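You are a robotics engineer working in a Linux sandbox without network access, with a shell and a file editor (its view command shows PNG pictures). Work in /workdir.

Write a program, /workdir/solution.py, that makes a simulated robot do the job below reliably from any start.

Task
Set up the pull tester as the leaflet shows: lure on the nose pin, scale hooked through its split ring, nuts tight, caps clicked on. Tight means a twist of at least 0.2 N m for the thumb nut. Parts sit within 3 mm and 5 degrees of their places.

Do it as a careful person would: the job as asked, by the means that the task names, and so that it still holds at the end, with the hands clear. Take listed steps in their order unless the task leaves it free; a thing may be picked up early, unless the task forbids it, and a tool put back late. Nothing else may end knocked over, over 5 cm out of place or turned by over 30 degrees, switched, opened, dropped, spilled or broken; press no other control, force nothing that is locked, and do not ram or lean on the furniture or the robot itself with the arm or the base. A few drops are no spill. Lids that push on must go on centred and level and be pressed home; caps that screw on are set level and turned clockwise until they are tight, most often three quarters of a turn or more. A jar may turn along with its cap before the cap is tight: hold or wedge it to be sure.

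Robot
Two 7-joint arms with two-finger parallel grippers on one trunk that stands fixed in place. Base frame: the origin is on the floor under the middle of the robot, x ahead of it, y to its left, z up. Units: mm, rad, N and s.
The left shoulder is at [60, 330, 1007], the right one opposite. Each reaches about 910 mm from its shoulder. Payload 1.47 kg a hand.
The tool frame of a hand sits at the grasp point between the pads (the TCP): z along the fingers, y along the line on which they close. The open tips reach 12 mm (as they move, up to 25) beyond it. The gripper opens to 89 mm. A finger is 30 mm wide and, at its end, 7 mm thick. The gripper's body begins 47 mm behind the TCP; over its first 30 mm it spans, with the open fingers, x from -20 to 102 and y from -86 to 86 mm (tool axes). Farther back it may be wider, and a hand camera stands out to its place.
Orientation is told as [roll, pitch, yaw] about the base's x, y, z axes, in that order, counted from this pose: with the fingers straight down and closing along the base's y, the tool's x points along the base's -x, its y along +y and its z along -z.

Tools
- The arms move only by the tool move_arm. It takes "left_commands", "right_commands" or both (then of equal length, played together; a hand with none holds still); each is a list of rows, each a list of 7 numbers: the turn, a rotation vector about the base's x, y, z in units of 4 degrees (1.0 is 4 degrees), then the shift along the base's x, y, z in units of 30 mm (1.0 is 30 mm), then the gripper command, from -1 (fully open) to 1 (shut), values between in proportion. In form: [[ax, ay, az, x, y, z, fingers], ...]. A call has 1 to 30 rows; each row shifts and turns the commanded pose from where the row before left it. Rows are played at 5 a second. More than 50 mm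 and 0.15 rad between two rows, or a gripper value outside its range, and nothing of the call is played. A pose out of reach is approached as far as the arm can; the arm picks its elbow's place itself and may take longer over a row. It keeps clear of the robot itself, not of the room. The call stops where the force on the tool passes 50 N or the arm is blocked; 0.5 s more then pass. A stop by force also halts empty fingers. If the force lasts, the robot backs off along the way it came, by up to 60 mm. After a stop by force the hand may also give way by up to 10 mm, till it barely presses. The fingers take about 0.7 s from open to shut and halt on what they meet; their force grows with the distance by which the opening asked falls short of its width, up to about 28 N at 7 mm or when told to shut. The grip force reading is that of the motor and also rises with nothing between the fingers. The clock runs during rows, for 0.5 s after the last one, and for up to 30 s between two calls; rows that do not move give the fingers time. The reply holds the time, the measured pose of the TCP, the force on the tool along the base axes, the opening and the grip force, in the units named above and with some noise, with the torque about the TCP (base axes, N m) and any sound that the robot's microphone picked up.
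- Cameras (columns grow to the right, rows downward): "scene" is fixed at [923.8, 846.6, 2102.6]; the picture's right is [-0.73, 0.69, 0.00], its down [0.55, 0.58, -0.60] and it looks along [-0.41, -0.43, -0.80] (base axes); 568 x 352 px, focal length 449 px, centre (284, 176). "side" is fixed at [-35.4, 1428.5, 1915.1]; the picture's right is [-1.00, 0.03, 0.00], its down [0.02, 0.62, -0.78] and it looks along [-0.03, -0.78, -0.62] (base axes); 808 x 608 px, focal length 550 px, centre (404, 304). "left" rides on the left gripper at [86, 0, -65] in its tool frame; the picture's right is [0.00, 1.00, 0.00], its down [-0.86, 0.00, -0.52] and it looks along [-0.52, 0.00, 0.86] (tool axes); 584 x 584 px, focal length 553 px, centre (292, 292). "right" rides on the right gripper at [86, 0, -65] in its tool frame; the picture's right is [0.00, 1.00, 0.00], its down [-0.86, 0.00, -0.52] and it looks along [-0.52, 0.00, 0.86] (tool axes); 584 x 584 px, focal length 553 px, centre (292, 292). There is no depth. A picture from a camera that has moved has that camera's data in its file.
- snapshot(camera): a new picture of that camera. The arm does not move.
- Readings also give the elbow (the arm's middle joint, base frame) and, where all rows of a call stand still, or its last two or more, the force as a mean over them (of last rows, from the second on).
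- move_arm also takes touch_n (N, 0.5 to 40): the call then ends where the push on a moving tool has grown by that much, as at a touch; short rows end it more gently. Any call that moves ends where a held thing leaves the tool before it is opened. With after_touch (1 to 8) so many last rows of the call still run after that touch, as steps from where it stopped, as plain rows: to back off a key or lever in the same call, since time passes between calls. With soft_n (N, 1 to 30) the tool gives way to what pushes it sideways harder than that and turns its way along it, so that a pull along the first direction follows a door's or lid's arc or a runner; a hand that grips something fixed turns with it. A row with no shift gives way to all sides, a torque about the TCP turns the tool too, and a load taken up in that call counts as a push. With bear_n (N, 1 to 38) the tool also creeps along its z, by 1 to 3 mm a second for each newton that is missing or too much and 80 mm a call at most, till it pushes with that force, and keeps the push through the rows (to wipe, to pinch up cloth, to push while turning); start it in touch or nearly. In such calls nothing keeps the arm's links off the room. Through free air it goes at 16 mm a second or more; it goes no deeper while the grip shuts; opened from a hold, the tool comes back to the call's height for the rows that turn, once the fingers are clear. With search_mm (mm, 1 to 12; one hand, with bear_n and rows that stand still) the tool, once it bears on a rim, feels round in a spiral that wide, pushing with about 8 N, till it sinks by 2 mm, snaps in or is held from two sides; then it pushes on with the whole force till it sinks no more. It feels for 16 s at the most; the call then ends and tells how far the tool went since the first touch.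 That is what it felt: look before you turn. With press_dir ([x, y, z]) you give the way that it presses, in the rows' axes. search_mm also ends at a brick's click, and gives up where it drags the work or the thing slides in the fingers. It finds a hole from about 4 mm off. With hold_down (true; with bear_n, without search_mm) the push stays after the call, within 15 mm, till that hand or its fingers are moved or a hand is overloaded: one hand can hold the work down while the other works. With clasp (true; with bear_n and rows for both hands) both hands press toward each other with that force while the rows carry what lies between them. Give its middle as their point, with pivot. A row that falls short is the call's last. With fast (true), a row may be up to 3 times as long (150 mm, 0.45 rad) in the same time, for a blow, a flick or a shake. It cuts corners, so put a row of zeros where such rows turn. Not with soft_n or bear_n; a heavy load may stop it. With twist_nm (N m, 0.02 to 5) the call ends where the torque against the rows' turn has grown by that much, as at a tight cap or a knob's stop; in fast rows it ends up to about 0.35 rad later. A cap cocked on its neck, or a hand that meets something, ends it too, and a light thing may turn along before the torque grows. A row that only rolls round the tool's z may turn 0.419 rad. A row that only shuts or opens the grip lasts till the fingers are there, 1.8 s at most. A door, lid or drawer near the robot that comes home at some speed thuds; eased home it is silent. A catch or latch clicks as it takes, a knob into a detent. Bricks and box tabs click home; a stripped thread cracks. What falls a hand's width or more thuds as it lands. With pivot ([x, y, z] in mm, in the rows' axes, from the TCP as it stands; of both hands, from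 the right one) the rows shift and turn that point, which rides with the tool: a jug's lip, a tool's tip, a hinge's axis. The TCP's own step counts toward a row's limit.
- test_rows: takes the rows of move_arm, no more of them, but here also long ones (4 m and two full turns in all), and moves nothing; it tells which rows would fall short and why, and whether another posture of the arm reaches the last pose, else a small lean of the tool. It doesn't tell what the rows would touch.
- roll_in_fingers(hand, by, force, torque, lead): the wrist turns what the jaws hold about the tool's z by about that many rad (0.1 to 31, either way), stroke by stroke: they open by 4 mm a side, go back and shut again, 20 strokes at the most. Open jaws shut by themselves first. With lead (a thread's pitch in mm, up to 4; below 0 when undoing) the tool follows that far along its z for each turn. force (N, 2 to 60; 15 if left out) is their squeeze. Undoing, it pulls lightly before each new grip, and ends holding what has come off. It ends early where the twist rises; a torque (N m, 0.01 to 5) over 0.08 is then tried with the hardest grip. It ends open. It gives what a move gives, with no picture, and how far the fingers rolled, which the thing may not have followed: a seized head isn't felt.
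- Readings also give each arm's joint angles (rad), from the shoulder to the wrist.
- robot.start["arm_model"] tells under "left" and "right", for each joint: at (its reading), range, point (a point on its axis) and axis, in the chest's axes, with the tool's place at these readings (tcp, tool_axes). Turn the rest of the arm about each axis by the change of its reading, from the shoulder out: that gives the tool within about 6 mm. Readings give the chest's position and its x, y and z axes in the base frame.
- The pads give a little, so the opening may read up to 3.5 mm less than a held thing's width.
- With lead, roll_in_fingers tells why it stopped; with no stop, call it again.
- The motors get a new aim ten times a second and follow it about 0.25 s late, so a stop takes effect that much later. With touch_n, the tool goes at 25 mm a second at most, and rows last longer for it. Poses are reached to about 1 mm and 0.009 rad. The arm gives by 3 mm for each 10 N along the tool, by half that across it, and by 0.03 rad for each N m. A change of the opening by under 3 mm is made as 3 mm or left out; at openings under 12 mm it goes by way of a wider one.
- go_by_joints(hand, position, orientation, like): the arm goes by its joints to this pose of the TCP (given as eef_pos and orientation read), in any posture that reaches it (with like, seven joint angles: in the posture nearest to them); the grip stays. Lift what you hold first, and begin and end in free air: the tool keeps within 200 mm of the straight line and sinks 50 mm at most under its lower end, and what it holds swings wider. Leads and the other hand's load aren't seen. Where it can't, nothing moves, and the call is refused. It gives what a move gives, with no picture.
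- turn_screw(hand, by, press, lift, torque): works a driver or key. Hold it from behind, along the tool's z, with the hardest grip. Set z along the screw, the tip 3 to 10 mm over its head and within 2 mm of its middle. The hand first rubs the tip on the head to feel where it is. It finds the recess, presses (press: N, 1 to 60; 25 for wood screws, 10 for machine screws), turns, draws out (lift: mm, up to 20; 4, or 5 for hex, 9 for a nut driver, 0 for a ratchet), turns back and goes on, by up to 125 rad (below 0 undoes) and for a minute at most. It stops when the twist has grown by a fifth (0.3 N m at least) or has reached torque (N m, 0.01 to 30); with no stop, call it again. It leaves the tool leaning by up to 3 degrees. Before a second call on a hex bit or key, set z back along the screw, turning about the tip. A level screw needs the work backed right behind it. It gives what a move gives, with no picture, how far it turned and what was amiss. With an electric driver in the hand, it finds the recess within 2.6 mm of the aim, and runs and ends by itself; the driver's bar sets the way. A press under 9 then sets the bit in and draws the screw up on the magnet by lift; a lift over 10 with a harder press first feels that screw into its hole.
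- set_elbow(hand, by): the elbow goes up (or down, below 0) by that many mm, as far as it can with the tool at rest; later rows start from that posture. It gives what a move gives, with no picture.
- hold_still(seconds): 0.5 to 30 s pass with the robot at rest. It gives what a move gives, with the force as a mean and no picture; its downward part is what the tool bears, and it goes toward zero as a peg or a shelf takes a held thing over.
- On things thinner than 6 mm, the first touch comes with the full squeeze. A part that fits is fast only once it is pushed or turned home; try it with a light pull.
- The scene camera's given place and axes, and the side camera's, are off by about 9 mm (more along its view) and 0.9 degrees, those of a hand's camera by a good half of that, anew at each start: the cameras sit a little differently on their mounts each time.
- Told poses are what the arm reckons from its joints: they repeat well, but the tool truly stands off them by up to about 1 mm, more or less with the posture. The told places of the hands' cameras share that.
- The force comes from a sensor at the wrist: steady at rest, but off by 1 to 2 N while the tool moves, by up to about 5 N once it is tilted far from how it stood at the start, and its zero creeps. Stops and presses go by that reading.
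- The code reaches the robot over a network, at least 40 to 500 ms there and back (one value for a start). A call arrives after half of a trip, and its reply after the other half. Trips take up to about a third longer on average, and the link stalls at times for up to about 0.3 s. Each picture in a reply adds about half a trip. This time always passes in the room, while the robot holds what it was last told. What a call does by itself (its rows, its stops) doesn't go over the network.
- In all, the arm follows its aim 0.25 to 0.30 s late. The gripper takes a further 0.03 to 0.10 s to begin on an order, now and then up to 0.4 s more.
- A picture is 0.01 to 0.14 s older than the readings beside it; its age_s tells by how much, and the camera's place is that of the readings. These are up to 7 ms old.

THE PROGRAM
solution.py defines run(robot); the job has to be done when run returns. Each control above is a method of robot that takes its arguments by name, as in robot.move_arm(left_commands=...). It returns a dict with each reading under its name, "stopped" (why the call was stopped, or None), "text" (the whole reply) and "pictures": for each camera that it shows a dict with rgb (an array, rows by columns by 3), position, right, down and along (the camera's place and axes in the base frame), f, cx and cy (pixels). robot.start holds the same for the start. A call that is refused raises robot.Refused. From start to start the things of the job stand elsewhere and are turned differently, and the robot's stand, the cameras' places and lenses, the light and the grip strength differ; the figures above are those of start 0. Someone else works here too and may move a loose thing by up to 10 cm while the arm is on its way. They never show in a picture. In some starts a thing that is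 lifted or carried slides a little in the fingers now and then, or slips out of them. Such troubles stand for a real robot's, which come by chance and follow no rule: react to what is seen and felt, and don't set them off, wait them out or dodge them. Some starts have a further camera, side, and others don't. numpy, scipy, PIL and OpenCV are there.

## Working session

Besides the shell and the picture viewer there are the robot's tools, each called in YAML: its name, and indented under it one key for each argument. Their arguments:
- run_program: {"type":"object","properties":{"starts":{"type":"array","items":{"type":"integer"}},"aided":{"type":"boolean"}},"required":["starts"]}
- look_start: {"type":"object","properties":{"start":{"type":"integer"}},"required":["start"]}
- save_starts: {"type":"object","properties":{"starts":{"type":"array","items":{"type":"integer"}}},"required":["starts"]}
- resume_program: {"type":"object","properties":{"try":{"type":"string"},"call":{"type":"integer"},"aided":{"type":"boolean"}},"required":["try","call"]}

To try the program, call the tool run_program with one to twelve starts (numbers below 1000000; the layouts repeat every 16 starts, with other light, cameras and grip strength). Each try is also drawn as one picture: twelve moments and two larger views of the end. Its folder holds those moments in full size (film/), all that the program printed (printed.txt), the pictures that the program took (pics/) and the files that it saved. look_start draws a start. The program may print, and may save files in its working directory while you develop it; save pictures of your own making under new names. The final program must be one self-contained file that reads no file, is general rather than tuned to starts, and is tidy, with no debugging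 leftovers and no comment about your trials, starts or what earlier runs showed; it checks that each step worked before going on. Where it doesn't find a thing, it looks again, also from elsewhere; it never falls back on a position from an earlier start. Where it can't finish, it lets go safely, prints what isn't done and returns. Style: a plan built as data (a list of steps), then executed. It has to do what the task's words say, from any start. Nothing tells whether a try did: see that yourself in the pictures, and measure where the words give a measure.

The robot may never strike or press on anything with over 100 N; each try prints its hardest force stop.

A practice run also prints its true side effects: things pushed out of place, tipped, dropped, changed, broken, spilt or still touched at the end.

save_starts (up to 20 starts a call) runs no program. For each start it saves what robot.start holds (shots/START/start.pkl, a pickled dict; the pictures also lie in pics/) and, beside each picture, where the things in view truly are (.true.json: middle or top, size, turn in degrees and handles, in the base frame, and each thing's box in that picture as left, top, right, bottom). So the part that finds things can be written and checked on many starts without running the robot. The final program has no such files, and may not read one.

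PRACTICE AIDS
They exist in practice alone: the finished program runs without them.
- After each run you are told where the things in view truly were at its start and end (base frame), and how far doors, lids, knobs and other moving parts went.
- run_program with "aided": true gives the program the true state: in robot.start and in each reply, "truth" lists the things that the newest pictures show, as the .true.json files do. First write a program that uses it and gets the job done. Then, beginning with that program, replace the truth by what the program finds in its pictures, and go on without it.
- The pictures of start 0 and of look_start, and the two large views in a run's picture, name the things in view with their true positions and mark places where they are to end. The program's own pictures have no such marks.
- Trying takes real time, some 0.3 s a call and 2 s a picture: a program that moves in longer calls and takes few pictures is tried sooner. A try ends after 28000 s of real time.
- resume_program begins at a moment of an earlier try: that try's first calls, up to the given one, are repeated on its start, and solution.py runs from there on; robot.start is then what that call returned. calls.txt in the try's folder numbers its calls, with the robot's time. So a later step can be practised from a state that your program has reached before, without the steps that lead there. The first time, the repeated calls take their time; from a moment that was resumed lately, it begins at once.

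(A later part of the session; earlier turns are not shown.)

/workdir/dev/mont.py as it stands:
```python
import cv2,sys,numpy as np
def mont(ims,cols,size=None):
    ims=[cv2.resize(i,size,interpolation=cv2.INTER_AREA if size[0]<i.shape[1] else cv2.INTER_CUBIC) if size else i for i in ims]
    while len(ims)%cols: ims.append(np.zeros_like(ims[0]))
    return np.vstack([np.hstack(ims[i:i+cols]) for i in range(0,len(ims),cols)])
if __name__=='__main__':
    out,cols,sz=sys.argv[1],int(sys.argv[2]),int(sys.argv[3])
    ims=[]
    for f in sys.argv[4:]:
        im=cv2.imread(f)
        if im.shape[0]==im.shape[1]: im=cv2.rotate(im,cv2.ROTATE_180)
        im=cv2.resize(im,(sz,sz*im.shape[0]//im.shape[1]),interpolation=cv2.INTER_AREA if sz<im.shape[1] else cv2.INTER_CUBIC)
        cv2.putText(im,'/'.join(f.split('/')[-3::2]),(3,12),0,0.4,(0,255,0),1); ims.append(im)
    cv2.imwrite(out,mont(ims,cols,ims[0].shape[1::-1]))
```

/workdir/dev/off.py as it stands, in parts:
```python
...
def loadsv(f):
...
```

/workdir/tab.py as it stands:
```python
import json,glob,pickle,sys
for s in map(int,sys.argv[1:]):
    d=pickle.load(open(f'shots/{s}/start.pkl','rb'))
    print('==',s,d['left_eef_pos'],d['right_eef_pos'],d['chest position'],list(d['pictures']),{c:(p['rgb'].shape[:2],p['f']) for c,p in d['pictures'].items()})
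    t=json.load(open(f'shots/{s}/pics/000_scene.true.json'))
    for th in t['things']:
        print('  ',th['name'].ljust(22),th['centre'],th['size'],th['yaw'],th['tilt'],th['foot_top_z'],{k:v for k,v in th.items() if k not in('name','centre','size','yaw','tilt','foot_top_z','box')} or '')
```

```bash
cd /workdir; cat src/d_search.py; cat dev/off.py; cat dev/t6.py
```

```text
# ---------------------------------------------------------------------------
# Finding things by their colours
# ---------------------------------------------------------------------------

# Against the board's grey, as logarithms: lightness, red over green, green over blue; then the spread of each.
COLOURS = {
    'wood': [(0.0, 0.28, 0.40, 0.3, 0.045, 0.06), (-0.35, 0.37, 0.47, 0.5, 0.06, 0.09)],
    'grey': [(0.0, 0.0, 0.0, 0.25, 0.035, 0.035)],
    'blue': [(-0.2, -0.10, -0.11, 0.25, 0.05, 0.05)],
    'cloth': [(-0.45, -0.42, -0.10, 0.35, 0.12, 0.07)],
    'white': [(0.9, 0.0, 0.05, 0.2, 0.05, 0.06), (0.3, 0.06, 0.11, 0.4, 0.04, 0.05)],
    'black': [(-1.3, 0.04, 0.03, 0.45, 0.08, 0.09)],
    'steel': [(-0.8, -0.1, -0.1, 0.5, 0.15, 0.15), (0.6, 0.0, 0.0, 0.5, 0.05, 0.06), (-0.1, 0.06, 0.08, 0.45, 0.06, 0.08)],
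    'paper': [(0.45, 0.10, 0.14, 0.3, 0.05, 0.05), (-0.9, -0.02, 0.02, 0.45, 0.12, 0.14)],
    'red': [(-0.65, 1.53, 0.12, 0.4, 0.18, 0.08)],
    'orange': [(0.2, 0.76, 0.54, 0.2, 0.11, 0.09), (-0.3, 0.93, 0.74, 0.45, 0.09, 0.13)],
    'amber': [(-0.4, 0.64, 0.78, 0.35, 0.13, 0.17), (-0.55, 0.74, 1.1, 0.35, 0.09, 0.18)],
    'brass': [(-0.3, 0.40, 1.2, 0.4, 0.06, 0.2), (0.85, 0.0, 0.6, 0.2, 0.06, 0.3),
              (0.45, 0.18, 1.08, 0.25, 0.12, 0.2), (-1.1, 0.42, 1.05, 0.35, 0.13, 0.32)],
    'dial': [(0.6, 0.14, 0.6, 0.2, 0.07, 0.15), (0.2, 0.27, 0.98, 0.3, 0.08, 0.16), (-0.6, 0.35, 1.0, 0.5, 0.1, 0.3)],
    'yellow': [(0.3, 0.25, 1.15, 0.2, 0.08, 0.22), (-0.25, 0.35, 1.37, 0.45, 0.06, 0.18)],
    'belly': [(-0.25, 0.21, 0.8, 0.35, 0.16, 0.14), (-1.0, 0.1, 0.45, 0.6, 0.15, 0.28)],
    'back': [(-1.3, -0.22, 0.39, 0.45, 0.2, 0.18), (-1.5, 0.0, 0.1, 0.5, 0.1, 0.1)],
}
BACKGROUND = ('wood', 'grey', 'blue', 'cloth')
TABLE_HEIGHT = 740.0
CELL = 3.0


def colour_odds(view):
    """For each colour, a picture of the log odds (within -2 and 2) that a pixel has it."""
    if view.colours is None:
        r, g, b = np.log(np.float32(view.small / view.lens.grey + 0.08)).transpose(2, 0, 1)
        features = ((r + g + b) / 3, r - g, g - b)
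        likely = {name: sum(np.exp(-0.5 * sum(((f - m) / s) ** 2 for f, m, s in zip(features, row[:3], row[3:])))
                            / math.prod(row[3:]) for row in rows) / len(rows) for name, rows in COLOURS.items()}
        shares = {name: likely[name] * (1 if name in BACKGROUND else 0.04) for name in COLOURS}
        total = sum(shares.values())
        view.colours = {name: np.float16(np.clip(np.log((likely[name] + 0.01) / (total - shares[name] + 1)), -2, 2))
                        for name in COLOURS if name not in BACKGROUND}
        view.colours['any'] = np.zeros(r.shape, np.float16)
    return view.colours


class Grid:
    """Square cells on the table."""

    def __init__(self, middle, half, cell):
        self.origin, self.cell = np.subtract(middle[:2], half), cell
        self.shape = tuple(int(2 * h / cell) + 1 for h in half)

    def points(self, z):
        cells = np.indices(self.shape).transpose(1, 2, 0)
        return np.dstack([self.origin + cells * self.cell, np.full(self.shape, z)])

    def index(self, points):
        cells = np.rint((points[..., :2] - self.origin) / self.cell).astype(int)
        return np.clip(cells[..., 0], 0, self.shape[0] - 1), np.clip(cells[..., 1], 0, self.shape[1] - 1)

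    def chart(self, views, pictures, z):
        """The mean of the views' pictures over the level z, and where it is known; the last channel weighs them."""
        points = self.points(z)
        total = sum(cv2.remap(picture, np.float32(view.project(points) / 2 - 0.25), None, cv2.INTER_LINEAR)
                    for view, picture in zip(views, pictures))
        return total[..., :-1] / np.maximum(total[..., -1:], 1), np.minimum(total[..., -1], 1)


class Ground(Grid):
    """The height of the table and of these things on it, their outlines grown by so many mm."""

    def __init__(self, middle, table, things, grow=0):
        super().__init__(middle, (420, 800), 1.0)
        self.table, self.heights = table, np.full(self.shape, table, np.float32)
        solids = [apply(thing.T, corners) for thing in things for corners, _ in thing.shape.solids]
        for corners in sorted(solids, key=lambda corners: corners[:, 2].max()):
            outline = cv2.convexHull(np.column_stack(self.index(corners)[::-1]).astype(np.int32))
            cv2.fillConvexPoly(self.heights, outline, float(corners[:, 2].max()))
        self.heights = (cv2.dilate if grow > 0 else cv2.erode)(self.heights, np.ones((2 * abs(grow) + 1,) * 2, np.uint8))

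    def gap(self, points):
        """By how much the lowest of the points (last axis but one) clears the ground."""
        return (points[..., 2] - self.heights[self.index(points)]).min(-1)

    def drop(self, shape, poses):
        return shifted(poses, -self.gap(apply(poses, shape.skin))[..., None] * EZ)


def slide(chart, template):
    return cv2.filter2D(np.float32(chart), -1, np.float32(template), borderType=cv2.BORDER_CONSTANT)


def find_board(views):
    """The pose of the board, which with the bed on it is the one large thing that is not the table's warm colour."""
    grid, pictures = Grid((680, 0), (420, 800), 4.0), []
    for view in views:
        warmth = np.log((view.small[..., 0] + 6.0) / (view.small[..., 2] + 6.0))
        shown = ~view.cover([(view.fingers, view.tool)], 6)
        cold = np.clip(np.percentile(warmth[shown], 85) - warmth, 0, 1)
        pictures.append(np.float32(np.dstack([cold * shown, shown])))
    cold, known = grid.chart(views, pictures, TABLE_HEIGHT + 15)
    best, cells = (0, None), Grid((0, 0), (280, 400), grid.cell).points(0)
    for yaw in np.radians(np.arange(-24, 25, 3)):
        local = cells @ rot(yaw * EZ)
        on_board = (np.abs(local[..., :2]) < (120, 350)).all(-1)
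        on_bed = (np.abs(local - BED_ON_BOARD)[..., :2] < (50, 180)).all(-1)
        template = 0.66 * on_board + 0.3 * on_bed
        gain = 2 * slide(cold[..., 0], template) - slide(known, template ** 2)
        share = gain.max() / (template ** 2).sum()
        if share > best[0]:
            place = grid.points(TABLE_HEIGHT + BOARD_THICKNESS)[np.unravel_index(gain.argmax(), gain.shape)]
            best = (share, pose(place, rot(yaw * EZ)))
    return best[1] if best[0] > 0.45 else None


def board_grey(views, board, bed):
    points = apply(board.T, board.shape.patches[(board.shape.colours == 'grey') & (board.shape.patches[:, 5] > 0), :3])
    samples = []
    for view in views:
        pixels = view.project(points)
        u, v = (pixels[view.inside(pixels, 10) & ~view.hidden(points, [bed])] / 2).astype(int).T
        samples.append(view.small[v, u])
    return np.median(np.vstack(samples), axis=0)


class Search:
    """What some views say about where a part of one kind may be, the other things being where they are."""

    def __init__(self, kind, views, others, ground):
        self.kind, self.views, self.others, self.ground = kind, views, others, ground
        self.names, codes = np.unique(kind.shape.colours, return_inverse=True)
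        self.random = np.random.default_rng(0)
        areas = kind.shape.patches[:, 6]
        count = 2000 if kind is LEAFLET else 260
        picked = np.searchsorted(np.cumsum(areas), (np.arange(count) + self.random.random(count)) / count * areas.sum())
        self.patches, self.codes, self.area = kind.shape.patches[picked], codes[picked], areas.sum() / count
        self.pictures = [self.evidence(view) for view in views]

    def evidence(self, view):
        odds = colour_odds(view)
        picture = np.float32(np.dstack([odds[name] for name in self.names] + [odds['any'] + 1]))
        for thing in self.others:
            if thing.kind not in (BOARD, BED) and view.inside(view.project(thing.middle), -400):
                taken = view.cover([(thing.shape, thing.T)], 2)
                if thing.kind is not LEAFLET:
                    taken &= np.max([odds[name] for name in set(thing.shape.colours) - {'any'}], axis=0) > -1
                picture[taken] = np.append(np.full(len(self.names), -0.2), 0.3)
        picture[view.cover([(view.fingers, view.tool)], 2)] = 0
        picture[[0, -1]] = picture[:, [0, -1]] = 0
        return picture

    def weigh(self, poses):
        """For each pose: the mean odds over what shows, the area that a view shows, and how many views see it."""
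        points, normals = apply(poses, self.patches[:, :3]), self.patches[:, 3:6] @ np.swapaxes(poses[..., :3, :3], -1, -2)
        odds, seen, whole = np.zeros((3,) + poses.shape[:-2])
        for view, picture in zip(self.views, self.pictures):
            facing = np.maximum((normals * unit(view.T[:3, 3] - points)).sum(-1), 0) * self.area
            pixels = np.clip(view.project(points) / 2 + 0.25, 0, view.size // 2 - 1).astype(int)
            u, v = pixels[..., 0], pixels[..., 1]
            weights = picture[v, u, -1]
            odds += (picture[v, u, self.codes] * facing).sum(-1)
            seen += (weights * facing).sum(-1)
            whole += (weights * facing).sum(-1) / facing.sum(-1)
        return odds / np.maximum(seen, 1), seen / np.maximum(whole, 1), whole

    def score(self, poses):
        odds, area, _ = self.weigh(poses)
        upright = np.max([poses[..., 2, :3] @ rest[2] for rest in self.kind.rests or [np.eye(3)]], axis=0)
        if self.kind.round:
            upright = np.maximum(np.abs(poses[..., 2, 2]), norm(poses[..., 2, :2]))
        return area * (odds - 1.2 * (1 - upright))

    def guesses(self, grid, count):
        """The best matches of the part's outline from above, in each way that it may lie."""
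        found, half = [], (self.kind.shape.radius // CELL + 4) * CELL
        stencil = Grid((0, 0), (half, half), CELL)
        for rest in self.kind.rests:
            patches = self.kind.shape.patches
            low, high = np.percentile(self.kind.shape.hull @ rest[2], (0, 100))
            chart, _ = grid.chart(self.views, self.pictures, self.ground.table + 5 + 0.55 * (high - low))
            areas = np.maximum(patches[:, 3:6] @ rest[2], 0) * patches[:, 6]
            turns, matches = [], []
            for yaw in np.arange(0, 2 * PI / (2 if self.kind.round else 1), PI / (4 if self.kind.round else 16)):
                turns.append(rot(yaw * EZ) @ rest)
                template = np.zeros((len(self.names),) + stencil.shape)
                cells = stencil.index((patches[:, :3] - self.kind.middle) @ turns[-1].T)
                np.add.at(template, (np.searchsorted(self.names, self.kind.shape.colours), *cells), areas)
                matches.append(sum(slide(chart[..., i], layer) for i, layer in enumerate(template)) / areas.sum())
            best, which = np.max(matches, axis=0), np.argmax(matches, axis=0)
            peaks = np.argwhere((best == cv2.dilate(best, np.ones((9, 9), np.uint8))) & (best > 0.02))
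            for i, j in sorted(peaks, key=lambda peak: -best[tuple(peak)])[:count]:
                R = turns[which[i, j]]
                found.append(pose(np.append(grid.origin + grid.cell * np.array([i, j]), 0) - R @ self.kind.middle, R))
        return np.array(found).reshape(-1, 4, 4)

    def climb(self, poses, shift=5.0, turn=0.2, tilt=0.2, rounds=9):
        """Improves each pose by trying many near it, and nearer with each round. Returns them best first."""
        parents = np.repeat(self.ground.drop(self.kind.shape, poses)[:, None], 4, axis=1)
        for narrow in 0.75 ** np.arange(rounds):
            tried = np.tile(parents, (1, 10, 1, 1)).reshape(-1, 4, 4)
            steps = self.random.normal(size=(len(poses), 40, 6)) * narrow * [shift, shift, 0, tilt, tilt, turn]
            steps *= self.random.random(steps.shape) < 0.6
            steps[:, :4] = 0
            steps = steps.reshape(-1, 6)
            tried = shifted(turned(tried, steps[:, 3:], apply(tried, self.kind.middle)), steps[:, :3])
            tried = self.ground.drop(self.kind.shape, tried).reshape(len(poses), 40, 4, 4)
            scores = self.score(tried)
            parents = np.take_along_axis(tried, np.argsort(-scores, axis=1)[:, :4, None, None], axis=1)
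        return parents[np.argsort(-scores.max(1)), 0]

    def seeing(self, thing):
        return [view for view in self.views if view.inside(view.project(thing.shape.hull @ thing.T[:3, :3].T
                                                                        + thing.T[:3, 3]), 5).any()]

    def sharpen(self, T, passes):
        """The thing fitted to the edges, and its merit."""
        thing = Thing(self.kind, T)
        views = self.seeing(thing)
        fit(views, {thing: [3, 3, 3 if len(views) > 1 else 1, 0.1, 0.1, 0.2]}, self.others, passes)
        borne, due = support(views, thing, self.others)
        odds, area, _ = self.weigh(thing.T)
        thing.odds, thing.borne = odds, borne / max(due, 1)
        return thing, (borne - 0.2 * due) / max(len(views), 1) + 0.015 * odds * area

    def settle(self, poses):
        """The best of these poses and of their twins, or None if it does not look like the part."""
        fitted = [self.sharpen(T, ROUGH[1:] + FINE) for T in poses]
        best = max(fitted, key=lambda pair: pair[1])[0]
        for twin in self.kind.twins:
            T = self.ground.drop(self.kind.shape, best.T @ twin) if self.kind is LEVER else best.T @ twin
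            fitted.append(self.sharpen(T, ROUGH[2:] + FINE))
        best = max(fitted, key=lambda pair: pair[1])[0]
        best.merits = [merit for _, merit in fitted]
        return best if best.odds > 0.3 and best.borne > 0.15 else None

    def find(self, middle, half):
        guesses = self.guesses(Grid(middle, half, CELL), 3)
        if not len(guesses):
            return None
        guesses = self.climb(guesses, rounds=3)[:4]
        guesses = self.climb(guesses, 3, 0.12, 0.15)
        scores = self.score(guesses)
        return self.settle(guesses[scores >= scores[0] - 0.2 * abs(scores[0])][:3])
import os,sys; os.environ['OMP_NUM_THREADS']='1'; os.environ['OPENBLAS_NUM_THREADS']='1'
sys.path.insert(0,'/workdir/dev'); import build
from sol import *
import pickle,time
from mont import mont
from base import rpy2R
np.set_printoptions(precision=2,suppress=True,linewidth=170); cv2.setNumThreads(1)
NAMES={'lure cradle':CRADLE,'striped pike lure':LURE,'clamp bridge':BRIDGE,'pull lever':LEVER,'brass spring scale':SCALE,'grooved guard post':POST,'amber guard':GUARD,'thumb nut':NUT,'pivot cap':PIVOT_CAP,'peg cap':PEG_CAP,'pull tester bed':BED,'tester board':BOARD,'pull tester leaflet':LEAFLET}
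def bbc(k): h=k.shape.hull; return (h.max(0)+h.min(0))/2
def loadsv(f):
    L=[r for r in pickle.load(open(f,'rb')) if r['cam'] in('left','right')]
    lens={h:Lens() for h in('left','right')}; V=[]; tr={}
    for h in lens:
        B=[r['pic']['position']-apply(pose(r['read'][h+'_eef_pos'],rpy2R(r['read'][h+'_orientation'])),CAMERA[:3,3]) for r in L if r['cam']==h]
        lens[h].bias=np.median(B,0) if B else 0
    for r in L:
        h=r['cam']; v=View(r['pic'],lens[h],lens[h].bias,r['read'][h+'_gripper_width']); v.tag=r['tag']; v.hand=h; v.rgb=r['pic']['rgb']; V.append(v)
        for t in r['truth'] or []: tr[t['name'],tuple(t['centre'])]=t
    return V,lens,list(tr.values())
def truething(t):
    k=NAMES[t['name']]; R=rot(np.radians(t['yaw']+90)*EZ); th=Thing(k,pose(t['centre']-R@bbc(k),R)); th.t=t; return th
def draw(v,things,center=None,half=146,size=400,others=None,lying=True):
    im=TONES[v.rgb][...,::-1].copy(); zoom=size/2/half
    c=np.array([291.5,291.5]) if center is None else v.project(np.array(center,float))
    M=np.array([[zoom,0,zoom*(half-c[0])],[0,zoom,zoom*(half-c[1])]],float)
    out=cv2.warpAffine(im,M,(size,size),flags=cv2.INTER_CUBIC if zoom>1 else cv2.INTER_AREA)
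    for th in things:
        e=Edges(v,th,others or things,3,lying)
        for uv,s in zip(e.pixels@M[:,:2].T+M[:,2],e.misses(.7)[1]): cv2.circle(out,tuple(int(x) for x in uv*16),10,(0,255,0) if s>.2 else (255,0,255),-1,cv2.LINE_AA,4)
    return out
from off import *
ORDER=[CRADLE,SCALE,LEVER,BRIDGE,LURE,GUARD,POST,POST,NUT,NUT,PEG_CAP,PIVOT_CAP]
def cmp(th,tr):
    c=apply(th.T,bbc(th.kind)); t=min([t for t in tr if NAMES[t['name']] is th.kind] or [None],key=lambda t:norm(c-t['centre']) if t else 0)
    if not t: return 'no truth',True
    tilt=np.degrees(np.arccos(th.T[2,2])); ax=th.T[:3,1]; yaw=np.degrees(np.arctan2(-ax[1],-ax[0])); dy=(yaw-t['yaw']+180)%360-180
    if len(th.kind.spins)==2: dy=(dy+90)%180-90
    if th.kind.round or t['tilt']>60: dy=0
    d=c-t['centre']; bad=norm(d)>3 or abs(tilt-t['tilt'])>5 or abs(dy)>4
    return f"{d.round(1)} tilt {tilt:.0f}/{t['tilt']} dyaw {dy:.0f}",bad
if __name__=='__main__':
  ims=[]
  for s in sys.argv[1:]:
    V,lens,tr=loadsv(f'/workdir/data/sv/{s}.pkl'); SV=[v for v in V if v.tag=='survey']; t0=time.time()
    Tb=find_board([SV[1],SV[4]]); board=Thing(BOARD,Tb); bed=Thing(BED,Tb@pose(BED_ON_BOARD))
    e0=Tb[:3,3]-[t for t in tr if t['name']=='tester board'][0]['centre']
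    cal,board.T,bed.T=pickle.load(open(f'/workdir/data/sv/{s}.cal','rb'))
    for h in lens: lens[h].mount,lens[h].shift=cal[h]; lens[h].grey=board_grey([v for v in SV if v.hand==h],board,bed)
    board.T[2,3]=bed.T[2,3]-14; table=board.T[2,3]-10
    ground=Ground(board.T[:3,3],table,[board,bed],-2); things=[board,bed]
    S=Search(LEAFLET,SV,things,Ground(board.T[:3,3],table,[])); leaf=Thing(LEAFLET,S.climb((board.T@pose((255,-10,0)))[None],18,.06,0,12)[0])
    fit(SV,{leaf:[5,5,.01,1e-4,1e-4,.03]},things,ROUGH); things.append(leaf)
    print('==',s,'board',e0,'leaf',cmp(leaf,tr)[0],'%.1f'%(time.time()-t0)); q=[]
    for k in ORDER:
        th=Search(k,SV,things,ground).find(board.T[:3,3],(270,540))
        if th is None: print('  MISSING',k.name); continue
        things=things+[th]; txt,bad=cmp(th,tr); q.append('%s %.1f/%.2f'%(k.name[:3],th.odds,th.borne))
        if bad:
            print('  ',k.name,txt,np.round(th.merits,1))
            v=min(SV,key=lambda v:norm(v.project(th.middle)-292)); ims.append(draw(v,[th],th.middle,max(30,k.shape.radius*1.1),230,things))
    print('  ',' '.join(q),'%.1fs'%(time.time()-t0),flush=True)
  if ims: cv2.imwrite('/workdir/pics/m%s.png'%sys.argv[1],mont(ims[:24],8))
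```

```bash
cd /workdir; cat dev/base.py dev/p2.py dev/t2.py dev/build.py dev/mont.py; for i in 0 13 14; do python3 tab.py $i; done
```

```text
import numpy as np, math, pickle, json, time
from scipy.spatial.transform import Rotation as Rot
R0=np.diag([-1.,1.,-1.])
def rpy2R(o): return Rot.from_euler('xyz',o).as_matrix()@R0
def R2rpy(R): return Rot.from_matrix(R@R0.T).as_euler('xyz')
def unit(v): v=np.asarray(v,float); return v/np.linalg.norm(v,axis=-1,keepdims=True)
def rv(v): return Rot.from_rotvec(v).as_matrix()
SH={'left':np.array([60,330,1007.]),'right':np.array([60,-330,1007.])}
SG={'left':-1,'right':1}
JP=np.array([[0,0,0],[0,0,0],[0,0,293],[52.5,0,293],[-25,0,635.5],[-25,0,635.5],[-101,0,732.5],[-101,0,882.3]])
def fk(h,q):
    R=np.eye(3); p=SH[h].copy()
    for i in range(7):
        R=R@rv(np.array([0,0,SG[h]*q[i]]) if i%2==0 else np.array([0,q[i],0]))
        p=p+R@(JP[i+1]-JP[i])
    return p,R@np.diag([-1.,-1,1])
LA,LB=np.hypot(52.5,293),np.hypot(77.5,342.5); AA,AB=np.arctan2(52.5,293),np.arctan2(77.5,342.5)
def ik(h,p,R):
    z=R[:,2]; F=np.asarray(p)-246.8*z-SH[h]; f=unit(F)
    for _ in range(12):
        u=-unit(f-(f@z)*z); W=F+76*u; d=np.linalg.norm(W); dc=min(d,LA+LB-.01)
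        az=np.arctan2(W[1],W[0]); el=np.arctan2(np.hypot(W[0],W[1]),W[2])
        a=np.arccos((LA**2+dc**2-LB**2)/(2*LA*dc)); b=np.arccos(np.clip((LB**2+dc**2-LA**2)/(2*LB*dc),-1,1))
        q2=el-a-AA; t=el+b+AB
        f=np.array([np.sin(t)*np.cos(az),np.sin(t)*np.sin(az),np.cos(t)])
    a4=np.array([-np.sin(az),np.cos(az),0]); a6=np.cross(z,u)
    q5=np.arctan2(np.cross(a4,a6)@f,a4@a6); q6=np.arccos(f@z)
    q7=np.arctan2(np.cross(-u,R[:,0])@z,-u@R[:,0])
    s=SG[h]
    return np.array([s*az,q2,0,t-q2,s*q5,q6,s*q7]),d
def okik(h,p,R,dmax=640):
    q,d=ik(h,p,R)
    return d<dmax and abs(q[6])<2.85 and 0.3<q[5]<2.6 and abs(q[4])<2
def toolR(yaw,tilt=0,taz=0):
    """yaw about vertical, then lean so that the fingers point toward azimuth taz"""
    return rv(tilt*np.array([np.sin(taz),-np.cos(taz),0]))@rv([0,0,yaw])@R0
CAMP=np.array([86,0,-65.]); CAMA=unit([-0.516,0,0.8565])
class Bot:
    def __init__(s,robot):
        s.r=robot; s.last=robot.start; s.g={'left':-1,'right':-1}; s.log=[]
    def pose(s,h):
        return np.array(s.last[h+'_eef_pos'],float), rpy2R(s.last[h+'_orientation'])
    def path(s,h,poses,g=None,step=45,rstep=0.14,**kw):
        if g is not None: s.g[h]=g
        p0,Rc=s.pose(h); rows=[]
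        for p,R in poses:
            d=np.array(p,float)-p0; w=Rot.from_matrix(R@Rc.T).as_rotvec()
            n=max(1,int(math.ceil(max(np.linalg.norm(d)/step,np.linalg.norm(w)/rstep))))
            rows+=[list(w/n/math.radians(4))+list(d/n/30)+[s.g[h]]]*n
            p0,Rc=np.array(p,float),R
        while rows:
            s.last=s.r.move_arm(**{h+'_commands':rows[:30]},**kw); rows=rows[30:]
            if s.last['stopped']: break
        return s.last
    def go(s,h,p,R,**kw): return s.path(h,[(p,R)],**kw)
    def jgo(s,h,p,R):
        q,_=ik(h,p,R); t=s.last['time']
        try: s.last=s.r.go_by_joints(hand=h,position=list(map(float,p)),orientation=list(map(float,R2rpy(R))),like=list(map(float,q)))
        except s.r.Refused as e: print('REFUSED',e)
        print('  dt',round(s.last['time']-t,1),s.last['text'].split('\n')[-1][:200] if 'chest' not in s.last['text'].split('\n')[-1] else '')
        return s.last
    def jgo2(s,h,p,R,zmin=880,**kw):
        p0,Rc=s.pose(h); q0,_=ik(h,p0,Rc); q1,_=ik(h,p,R)
        qa=s.last[h+'_joint angles'][6]; q0[6]+=2*np.pi*np.round((qa-q0[6])/2/np.pi)
        pa,Ra=fk(h,q0)
        L=0;A=0
        for t in np.linspace(0,1,11)[1:]:
            pb,Rb=fk(h,q0+(q1-q0)*t); L=max(L,np.linalg.norm(pb-pa)); A=max(A,Rot.from_matrix(Rb@Ra.T).magnitude()); pa,Ra=pb,Rb
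        n=max(1,int(np.ceil(max(L*10/42,A*10/0.135))))
        ps=[fk(h,q0+(q1-q0)*t) for t in np.linspace(0,1,n+1)[1:]]
        zm=min(zmin,p0[2],p[2])
        for pp,_ in ps: pp[2]=max(pp[2],zm)
        return s.path(h,ps,**kw)
    def grip(s,h,w):
        s.g[h]=float(np.clip(1-2*w/89,-1,1))
        s.last=s.r.move_arm(**{h+'_commands':[[0]*6+[s.g[h]]]}); return s.last
    def snap(s,c,tag=''):
        r=s.r.snapshot(camera=c); pic=dict(r['pictures'][c])
        rec=dict(cam=c,pic=pic,tag=tag,truth=r.get('truth'),read={k:v for k,v in s.last.items() if k not in('pictures','text')})
        if not s.log: print(r.keys(),r['text'])
        s.log.append(rec); return rec
    def save(s): pickle.dump(s.log,open('log.pkl','wb'))
    def view(s,h,target,dist,yaw,tilt,taz,tag='',zmin=850):
        R=toolR(yaw,tilt,taz)
        dirn=R@unit(CAMA+np.array([0.1,0,0.06])*-1)
        p=np.array(target)-dist*dirn-R@CAMP
        if p[2]<zmin: p=p-dirn*(zmin-p[2])/-dirn[2]
        if not okik(h,p,R): print('skip',tag,p.round(),ik(h,p,R)); return
        p0,Rc=s.pose(h)
        if p0[2]<900:
            s.go(h,p0-Rc[:,2]*(900-p0[2])-[10,0,0],Rc)
        r=s.jgo(h,p,R); pp,RR=s.pose(h)
        print(tag,'err',(pp-p).round(1),Rot.from_matrix(RR@R.T).as_rotvec().round(3),'q',r[h+'_joint angles'],ik(h,p,R)[0].round(2),r['stopped'],[l for l in r['text'].split('\n') if 'reach' in l or 'short' in l])
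        return s.snap(h,tag)
def tip(w): return -30+math.sqrt(3025-(w/2-9)**2)
def say(b,h,tag):
    r=b.last; extra=[l for l in r['text'].split('\n') if not any(l.startswith(k) for k in('left','right','chest','time'))]
    LOG.write(' '.join(map(str,[tag,r['time'],r[h+'_eef_pos'],r[h+'_orientation'],'F',r[h+'_contact_force'],'M',r[h+'_ft_torque'],'w',r[h+'_gripper_width'],r[h+'_finger_force'],' / '.join(extra)[:200]]))+'\n'); LOG.flush()
LOG=open('mylog.txt','w')
def still(b,h,n=3,**kw):
    b.last=b.r.move_arm(**{h+'_commands':[[0]*6+[b.g[h]]]*n},**kw)
def pick(b,h,p,R,wopen,w,tag):
    p=np.array(p,float); b.jgo(h,[p[0],p[1],900],R); b.grip(h,wopen); b.go(h,p+[0,0,15],R); b.go(h,p,R,touch_n=8); b.grip(h,w); say(b,h,tag+' grip')
    b.go(h,[p[0],p[1],900],R); say(b,h,tag+' up')
def put(b,h,p,R,above,wopen,tag,rel=True,search=True,press=0):
    p=np.array(p,float); b.jgo(h,[p[0],p[1],900],R); still(b,h); b.go(h,p+[0,0,above],R); say(b,h,tag+' hover'); b.snap(h,tag)
    b.go(h,p-[0,0,3],R,touch_n=4,step=5); say(b,h,tag+' touch')
    if b.pose(h)[0][2]>p[2]+3 and search:
        still(b,h,bear_n=8,search_mm=4,press_dir=[0,0,-1]); say(b,h,tag+' search'); 
        q=b.pose(h)[0]; q[2]=p[2]-3; b.go(h,q,R,touch_n=4,step=5); say(b,h,tag+' touch2')
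    if press:
        b.snap(h,tag+'1')
        for i in range(12):
            b.last=b.r.move_arm(**{h+'_commands':[[0,0,0,0,0,-1.2/30,1]]+[[0]*6+[1]]*3}); say(b,h,tag+' press')
            if b.last[h+'_contact_force'][2]>press: break
    b.snap(h,tag+'2')
    if rel:
        b.grip(h,wopen); q=b.pose(h)[0]; b.go(h,[q[0],q[1],900],R); b.snap(h,tag+'3')
def tcp(c,R,depth,w,side=0): return np.array(c,float)-R[:,2]*(tip(w)-depth)+R[:,0]*side
def mech(robot):
    b=Bot(robot); pi=np.pi; h='left'; rad=np.radians
    R=toolR(pi)
    pick(b,h,[705,325,752+tip(56)],R,68,0,'cradle'); put(b,h,[705,150,766+tip(56)],R,58,66,'cradle')
    R2=toolR(pi/2)
    pick(b,h,[620.3,146,755.5+tip(27)],toolR(pi/2-rad(5)),44,0,'lure'); put(b,h,[705,150,781.5+tip(27)],R2,45,33,'lure')
    pick(b,h,[648,462,759+tip(22)],toolR(pi-rad(5)),36,0,'bridge'); put(b,h,[705,150,795+tip(22)],R,46,34,'bridge')
    az=-0.25; Rt=toolR(pi+az,rad(30),az)
    pick(b,h,tcp([572,337,760],Rt,5,25,6),Rt,40,0,'nut'); put(b,h,tcp([737,150,818],Rt,5,25,6),Rt,20,34,'nut',rel=False)
    p,_=b.pose(h); c=p+Rt[:,2]*(tip(25)-5)-Rt[:,0]*6; g=lambda w:1-2*w/89
    def turn(deg,n,w,dz=0,**kw):
        b.last=robot.move_arm(left_commands=[[0,0,deg/4/n,0,0,dz/30/n,g(w)]]*n,pivot=list(map(float,c-b.pose(h)[0])),**kw)
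    turn(-45,6,20,-0.2); say(b,h,'first')
    for k in range(30):
        b.grip(h,35); turn(90,11,35); say(b,h,'back'); b.grip(h,20); turn(-90,11,20,-0.25,twist_nm=0.15); say(b,h,'stroke%d'%k); c[2]-=0.25
        if k%6==0: b.snap(h,'s%d'%k)
        if b.last['stopped']: break
    b.grip(h,35); turn(20,3,35); b.grip(h,0); still(b,h); say(b,h,'zero')
    for k in range(12):
        turn(-2,1,0); still(b,h); say(b,h,'tight')
        M=np.array(b.last['left_ft_torque'])+np.cross(b.pose(h)[0]-c,b.last['left_contact_force'])/1000
        if M[2]>0.33: break
    b.snap(h,'tight'); b.grip(h,35); p,Rn=b.pose(h); b.go(h,p+[0,0,70],Rn); b.jgo(h,[420,330,1050],R)
    b.save(); h='right'
    pick(b,h,[660,-170.5-45,753+tip(20)],toolR(3*pi/2),34,0,'lever'); put(b,h,[690,-87,767+tip(20)],R,30,28,'lever')
    Rt=toolR(pi,rad(15),0)
    pick(b,h,tcp([793,-299,750],Rt,4,19),Rt,34,0,'cap'); put(b,h,tcp([735,-87,787],Rt,4,19),Rt,20,28,'cap',search=False,press=25)
    R3=toolR(3*pi/2)
    pick(b,h,[730,-240.5,765+tip(28)],R3,40,0,'scale'); put(b,h,[705,-7.5,786+tip(28)],R3,35,36,'scale')
    pick(b,h,[514,35,744+tip(19)],R,34,0,'pegcap'); put(b,h,[705,-87,799+tip(19)],R,20,28,'pegcap',search=False,press=25)
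    b.save()
    pick(b,h,[575,40,792+tip(16)],R3,34,0,'post'); put(b,h,[669,102,806+tip(16)],R3,25,26,'post')
    pick(b,h,[671,-329,792+tip(16)],toolR(rad(98)),34,0,'post'); put(b,h,[669,28,806+tip(16)],toolR(rad(360)),25,26,'post')
    pick(b,h,[570,-105,800+tip(4)],R3,24,0,'guard'); put(b,h,[669,65,828+tip(4)],R3,56,16,'guard')
    b.save()
def lookat(eye,target,up):
    z=unit(np.array(target,float)-eye); d=-unit(np.array(up,float)-(np.array(up)@z)*z); C=np.stack([np.cross(d,z),d,z],1)
    M=np.stack([[0,1,0],[-0.8565,0,-0.516],[-0.516,0,0.8565]],1); R=C@M.T; U,_,Vt=np.linalg.svd(R); R=U@Vt
    return eye-R@CAMP,R
def survey(robot):
    b=Bot(robot); th={t['name']:t for t in robot.start['truth']}; things=list(robot.start['truth'])
    bx,by=np.array(th['lure cradle']['centre'][:2])-[60,305]
    def go(h,eye,target,up,tag):
        p,R=lookat(np.array(eye,float),target,up)
        if not okik(h,p,R) or p[2]<855: return False
        b.jgo(h,p,R); still(b,h,1); r=b.snap(h,tag); things.extend(r['truth'] or []); return True
    def park(h): b.jgo(h,[400,SH[h][1]*1.1,1100],toolR(np.pi))
    for h,ys in(('left',(400,220,40)),('right',(-380,-200,-20))):
        park('left' if h=='right' else 'right')
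        for y in ys: go(h,[bx,by+y*0.9,1190],[bx+15,by+y,750],[1,0,0],'survey')
    parts={}
    for t in things:
        if not any(k in t['name'] for k in('bed','board','leaflet')) and not any(n==t['name'] and np.linalg.norm(np.subtract(c,t['centre']))<15 for n,c in parts): parts[t['name'],tuple(t['centre'])]=t
    for h in('right','left'):
        park('left' if h=='right' else 'right'); s=1 if h=='left' else -1
        c=np.array([bx+60,by+23+s*70,770])
        for az,el,up in((np.pi,0.35,0),(np.pi-0.9,0.6,np.pi/2),(np.pi+0.9,0.6,-np.pi/2),(0,0.1,0)):
            go(h,c+250*np.array([np.sin(el)*np.cos(az),np.sin(el)*np.sin(az),np.cos(el)]),c,[np.cos(up),np.sin(up),0],'bed')
        for (n,c) in sorted(parts,key=lambda k:k[1][1]):
            if (c[1]>0)!=(h=='left'): continue
            for az in(np.pi-0.9,np.pi+0.9):
                c=np.array(c); el=0.4
                go(h,c+220*np.array([np.sin(el)*np.cos(az),np.sin(el)*np.sin(az),np.cos(el)]),c,[1,0,0],n)
    b.snap('scene','scene'); b.save()
def run(robot):
    import sys; sys.stdout=LOG
    if any(t['name']=='clamp bridge' and t['centre'][:2]==[648,462] for t in robot.start['truth']): mech(robot)
    else: survey(robot)
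from off import *
for s in (0,1,2,3,4,6,7,9,10):
    V,lens,tr=loadsv(f'/workdir/data/sv/{s}.pkl'); th=[truething(t) for t in tr]
    board=[t for t in th if t.kind is BOARD][0]; bed=[t for t in th if t.kind is BED][0]
    board.T[2,3]=750; bed.T[2,3]=764
    t0=time.time(); W=[v for v in V if v.tag in('survey','bed')]
    sp={board:[3,3,3,1e-4,1e-4,.02],bed:[3,3,3,1e-4,1e-4,.02]}
    fit([v for v in W if v.tag=='survey'],sp,[bed,board],((20,8),(14,5)),cameras=True)
    fit(W,sp,[bed,board],((20,6),)+ROUGH+FINE,cameras=True)
    print(s,'%.1fs'%(time.time()-t0),board.T[:3,3],bed.T[:3,3],[np.r_[l.mount[:3],l.mount[3:]*1e3,l.shift].round(1) for l in lens.values()],np.array([support([v],bed,[bed,board]) for v in W if v.tag=='bed']).T[0].round(),np.array([v.own[:3] for v in W]).std(0))
    print('   bias',[l.bias for l in lens.values()])
    pickle.dump(({h:(l.mount,l.shift) for h,l in lens.items()},board.T,bed.T),open(f'/workdir/data/sv/{s}.cal','wb'))
cv2.imwrite('/workdir/pics/m.png',mont([draw(v,[bed,board],None,230,620) for v in W if v.tag=='bed'][1:7:2],3))
import glob,sys
src=''.join(open(f).read() for f in [f'/workdir/src/{n}.py' for n in 'a_geom b_parts b2_hand c_vision d_search e_arm f_plan g_job'.split()] if glob.glob(f))
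open('/workdir/dev/sol.py','w').write(src)
import cv2,sys,numpy as np
def mont(ims,cols,size=None):
    ims=[cv2.resize(i,size,interpolation=cv2.INTER_AREA if size[0]<i.shape[1] else cv2.INTER_CUBIC) if size else i for i in ims]
    while len(ims)%cols: ims.append(np.zeros_like(ims[0]))
    return np.vstack([np.hstack(ims[i:i+cols]) for i in range(0,len(ims),cols)])
if __name__=='__main__':
    out,cols,sz=sys.argv[1],int(sys.argv[2]),int(sys.argv[3])
    ims=[]
    for f in sys.argv[4:]:
        im=cv2.imread(f)
        if im.shape[0]==im.shape[1]: im=cv2.rotate(im,cv2.ROTATE_180)
        im=cv2.resize(im,(sz,sz*im.shape[0]//im.shape[1]),interpolation=cv2.INTER_AREA if sz<im.shape[1] else cv2.INTER_CUBIC)
        cv2.putText(im,'/'.join(f.split('/')[-3::2]),(3,12),0,0.4,(0,255,0),1); ims.append(im)
    cv2.imwrite(out,mont(ims,cols,ims[0].shape[1::-1]))
== 0 [411.4, 210.8, 1023.4] [386.3, -562.5, 1097.5] [-0.0, -0.0, 1006.9] ['scene', 'right', 'left', 'side'] {'scene': ((352, 568), 448.7), 'right': ((584, 584), 553.2), 'left': ((584, 584), 553.2), 'side': ((608, 808), 550.1)}
   lure cradle            [755.0, 275.0, 758.0] [56.0, 88.0, 17.0] -90.0 0 [750.0, 767.0] 
   striped pike lure      [576.0, 291.0, 759.0] [127.0, 28.0, 18.0] -139.0 0 [750.0, 768.0] 
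   clamp bridge           [595.0, 165.0, 763.0] [22.0, 86.0, 27.0] 72.0 0 [750.0, 776.0] 
   pull lever             [559.0, -9.0, 767.0] [22.0, 137.0, 42.0] -166.0 16 [740.0, 795.0] 
   brass spring scale     [710.0, -352.0, 757.0] [189.0, 28.0, 27.0] -85.0 4 [737.0, 777.0] 
   grooved guard post     [625.0, -10.0, 780.0] [16.0, 16.0, 60.0] -90.0 0 [750.0, 810.0] 
   grooved guard post     [675.0, -161.0, 780.0] [16.0, 16.0, 60.0] -85.0 0 [750.0, 810.0] 
   amber guard            [620.0, -155.0, 781.0] [69.0, 4.0, 62.0] -90.0 0 [750.0, 812.0] 
   thumb nut              [663.0, 309.0, 757.0] [26.0, 25.0, 14.0] -102.0 0 [750.0, 764.0] 
   thumb nut              [739.0, 356.0, 747.0] [26.0, 25.0, 14.0] 77.0 0 [740.0, 754.0] 
   pivot cap              [609.0, -390.0, 748.0] [19.0, 19.0, 16.0] 109.0 0 [740.0, 756.0] 
   peg cap                [585.0, -317.0, 758.0] [19.0, 19.0, 16.0] 163.0 0 [750.0, 766.0] 
== 13 [413.6, 207.6, 1030.4] [439.0, -147.7, 1049.0] [0.1, 0.1, 1007.0] ['scene', 'right', 'left', 'side'] {'scene': ((352, 568), 401.3), 'right': ((584, 584), 553.2), 'left': ((584, 584), 553.2), 'side': ((608, 808), 420.2)}
   lure cradle            [705.0, 225.0, 758.0] [56.0, 88.0, 17.0] -90.0 0 [750.0, 767.0] 
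   striped pike lure      [496.0, 43.0, 752.0] [127.0, 28.0, 18.0] -17.0 6 [737.0, 768.0] 
   clamp bridge           [690.0, 156.0, 763.0] [22.0, 86.0, 27.0] -90.0 0 [750.0, 776.0] 
   pull lever             [625.0, -323.0, 771.0] [22.0, 137.0, 42.0] 50.0 0 [750.0, 792.0] 
   brass spring scale     [654.0, -445.0, 751.0] [189.0, 28.0, 27.0] 178.0 23 [732.0, 770.0] 
   grooved guard post     [575.0, -60.0, 780.0] [16.0, 16.0, 60.0] -90.0 0 [750.0, 810.0] 
   grooved guard post     [600.0, -167.0, 780.0] [16.0, 16.0, 60.0] 33.0 0 [750.0, 810.0] 
   amber guard            [570.0, -205.0, 781.0] [69.0, 4.0, 62.0] -90.0 0 [750.0, 812.0] 
   thumb nut              [517.0, -51.0, 751.0] [26.0, 25.0, 14.0] -101.0 47 [735.0, 767.0] 
   thumb nut              [555.0, 260.0, 757.0] [26.0, 25.0, 14.0] -77.0 0 [750.0, 764.0] 
   pivot cap              [511.0, -172.0, 749.0] [19.0, 19.0, 16.0] 92.0 90 [736.0, 763.0] 
   tester board           [645.0, -80.0, 751.0] [700.0, 240.0, 22.0] -90.0 0 [740.0, 762.0] 
   pull tester bed        [705.0, -57.0, 782.0] [360.0, 100.0, 64.0] -90.0 0 [750.0, 814.0] 
== 14 [429.6, 173.1, 1042.6] [424.2, -183.4, 1058.4] [-0.2, 0.1, 1006.8] ['scene', 'right', 'left', 'side'] {'scene': ((352, 568), 446.6), 'right': ((584, 584), 553.2), 'left': ((584, 584), 553.2), 'side': ((608, 808), 444.0)}
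   lure cradle            [705.0, 325.0, 758.0] [56.0, 88.0, 17.0] -90.0 0 [750.0, 767.0] 
   striped pike lure      [507.0, 324.0, 752.0] [127.0, 28.0, 18.0] -57.0 15 [734.0, 770.0] 
   clamp bridge           [552.0, 181.0, 763.0] [22.0, 86.0, 27.0] 68.0 0 [750.0, 776.0] 
   pull lever             [518.0, -288.0, 770.0] [22.0, 137.0, 42.0] -61.0 8 [740.0, 800.0] 
   brass spring scale     [678.0, -330.0, 755.0] [189.0, 28.0, 27.0] -58.0 9 [728.0, 782.0] 
   grooved guard post     [575.0, 40.0, 780.0] [16.0, 16.0, 60.0] -90.0 0 [750.0, 810.0] 
   grooved guard post     [607.0, -32.0, 780.0] [16.0, 16.0, 60.0] 126.0 0 [750.0, 810.0] 
   amber guard            [570.0, -105.0, 781.0] [69.0, 4.0, 62.0] -90.0 0 [750.0, 812.0] 
   thumb nut              [570.0, 414.0, 747.0] [26.0, 25.0, 14.0] -88.0 0 [740.0, 754.0] 
   thumb nut              [616.0, 91.0, 757.0] [26.0, 25.0, 14.0] -149.0 0 [750.0, 764.0] 
   pivot cap              [477.0, -126.0, 749.0] [19.0, 19.0, 16.0] -106.0 90 [739.0, 760.0] 
   peg cap                [795.0, -162.0, 748.0] [19.0, 19.0, 16.0] -8.0 180 [740.0, 756.0] 
   tester board           [645.0, 20.0, 751.0] [700.0, 240.0, 22.0] -90.0 0 [740.0, 762.0] 
   pull tester bed        [705.0, 43.0, 782.0] [360.0, 100.0, 64.0] -90.0 0 [750.0, 814.0] 
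```

View /workdir/start0/pics/000_scene.png

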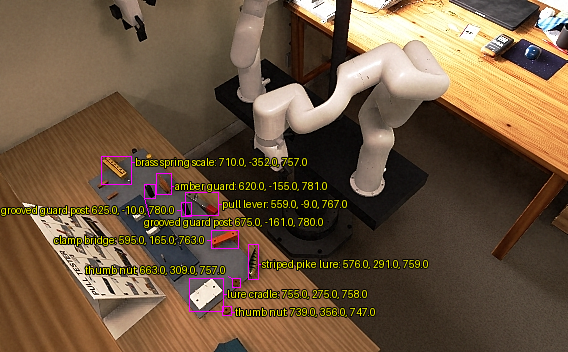

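View /workdir/pics/m0.png

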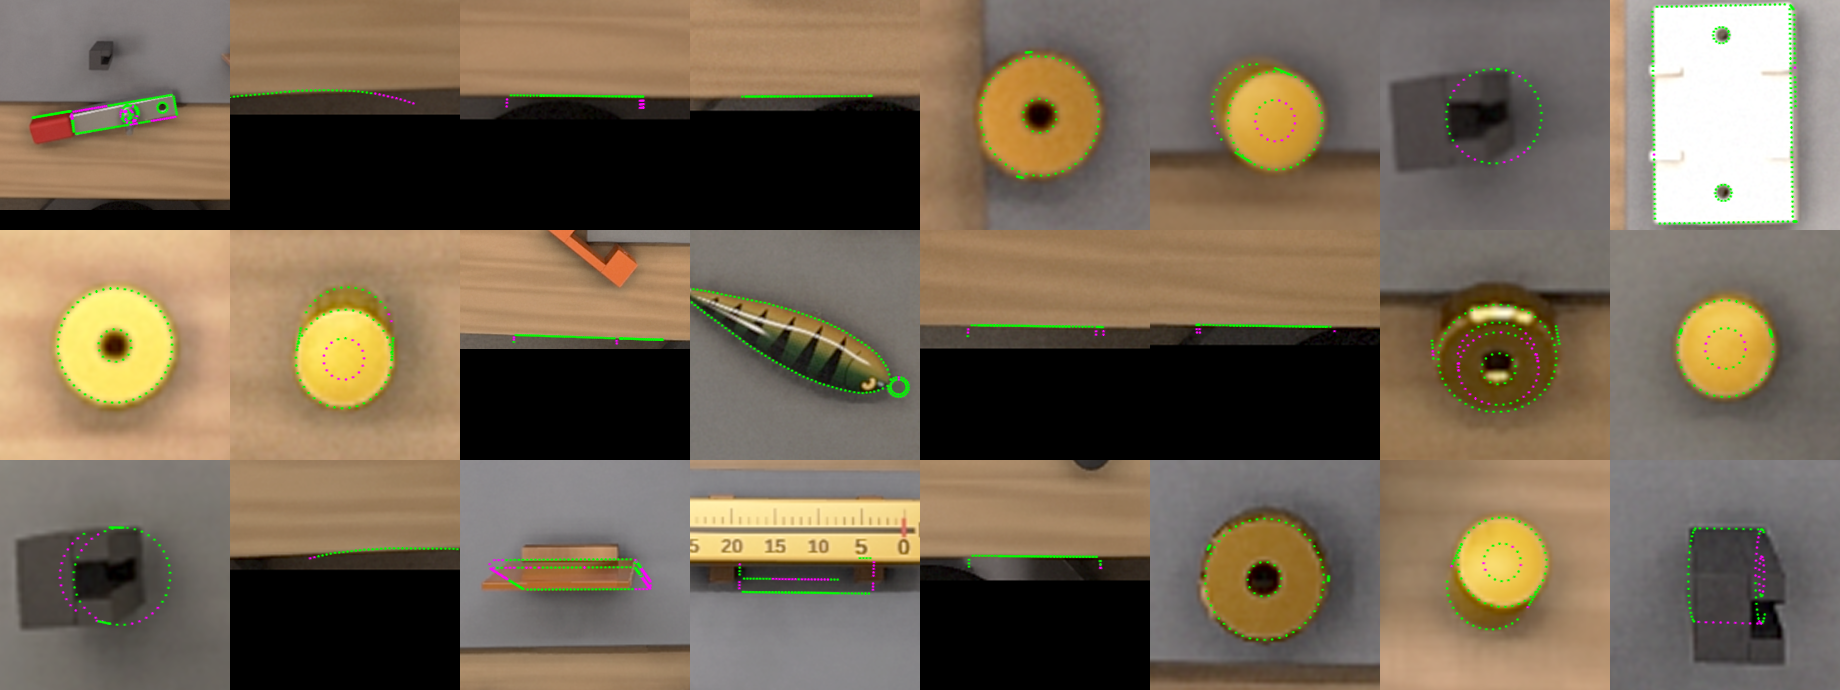

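```bash
cd /workdir/dev; timeout 300 python3 -m cProfile -s tottime t6.py 0 2>&1 | head -45; cat > v1.py <<'E'
from off import *
V,lens,tr=loadsv('/workdir/data/sv/3.pkl'); SV=[v for v in V if v.tag=='survey']
cv2.imwrite('/workdir/pics/m.png',mont([v.rgb[...,::-1] for v in SV],3,(400,400)))
E
python3 v1.py
```

```text
== 0 board [ 5. -6. -1.] leaf [-1.7 -0.9  0.3] tilt 0/0 dyaw -0 2.4
   lever [ 4.5  0.6 -0.8] tilt 13/16 dyaw -4 [86.5 56.5]
   lure [-101.5 -658.3   -9.5] tilt 35/0 dyaw -135 [47.6 51.1 43.8]
   post [-147.1  -25.8  -25.2] tilt 83/0 dyaw 90 [64.6 63.1 37.6 41.6 41.7 40.9 44.8 63.9 38.5]
   post [-147.5   40.5  -26.1] tilt 95/0 dyaw 90 [53.6 54.1 50.9 28.6 25.7 20.5 26.6 28.8 39.1 24.9]
   thumb nut [-1.4  0.9  1.7] tilt 8/0 dyaw 0 [15.  51.1 44.8]
   peg cap [-1.7  0.5 -0.8] tilt 173/0 dyaw 0 [43.2 21.2 43.6 42.9]
   pivot cap [ 63.9 224.8   2.8] tilt 3/0 dyaw 0 [16.2 14.8 14.9 14.4]
   cra 1.9/0.75 sca 1.6/0.71 lev 1.0/0.51 bri 1.6/0.67 lur 1.4/0.44 gua 1.1/0.55 pos 1.7/0.72 pos 0.5/0.76 thu 1.3/0.76 thu 0.4/0.77 peg 1.7/0.57 piv 1.7/0.37 49.3s
         3051916 function calls (3036990 primitive calls) in 51.701 seconds

   Ordered by: internal time

   ncalls  tottime  percall  cumtime  percall filename:lineno(function)
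     1602   30.643    0.019   30.643    0.019 {filter2D}
    64686    3.071    0.000    3.071    0.000 {method 'reduce' of 'numpy.ufunc' objects}
      220    2.004    0.009    8.496    0.039 sol.py:777(weigh)
     7834    1.817    0.000    3.987    0.001 sol.py:507(project)
    34602    1.753    0.000    1.819    0.000 sol.py:47(apply)
       51    1.710    0.034    1.710    0.034 {method 'argmax' of 'numpy.ndarray' objects}
     7126    0.623    0.000    1.730    0.000 sol.py:239(hides)
    14846    0.613    0.000    2.178    0.000 sol.py:18(unit)
     2147    0.590    0.000    0.590    0.000 {remap}
    33752    0.546    0.000    1.802    0.000 _linalg.py:2623(norm)
     7598    0.480    0.000    0.505    0.000 _methods.py:98(_clip)
    26066    0.430    0.000    0.438    0.000 sol.py:27(rot)
       44    0.396    0.009    0.449    0.010 sol.py:117(box)
       78    0.286    0.004    0.898    0.012 sol.py:764(evidence)
    56765    0.281    0.000    0.699    0.000 sol.py:35(pose)
       12    0.248    0.021   34.456    2.871 sol.py:798(guesses)
2074/1888    0.236    0.000   31.786    0.017 {built-in method builtins.sum}
    64/62    0.217    0.003    0.224    0.004 {built-in method _imp.create_dynamic}
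    14308    0.212    0.000    0.212    0.000 {method 'reduceat' of 'numpy.ufunc' objects}
     9015    0.203    0.000    0.688    0.000 numeric.py:1556(cross)
    54446    0.173    0.000    0.265    0.000 numeric.py:1420(normalize_axis_tuple)
       56    0.171    0.003    0.191    0.003 sol.py:207(depth)
    24972    0.159    0.000    0.159    0.000 {method 'astype' of 'numpy.ndarray' objects}
    56765    0.143    0.000    0.156    0.000 _stride_tricks_impl.py:413(_broadcast_shape)
    17966    0.131    0.000    0.383    0.000 sol.py:42(inv)
       53    0.123    0.002    3.401    0.064 sol.py:579(fit)
      721    0.122    0.000    0.122    0.000 {method 'read' of '_io.BufferedReader' objects}
    27221    0.120    0.000    0.440    0.000 numeric.py:1482(moveaxis)
    24160    0.117    0.000    0.716    0.000 sol.py:64(stepped)
    56765    0.116    0.000    0.344    0.000 _stride_tricks_impl.py:433(broadcast_shapes)
      631    0.109    0.000    0.437    0.001 sol.py:549(scan)
```

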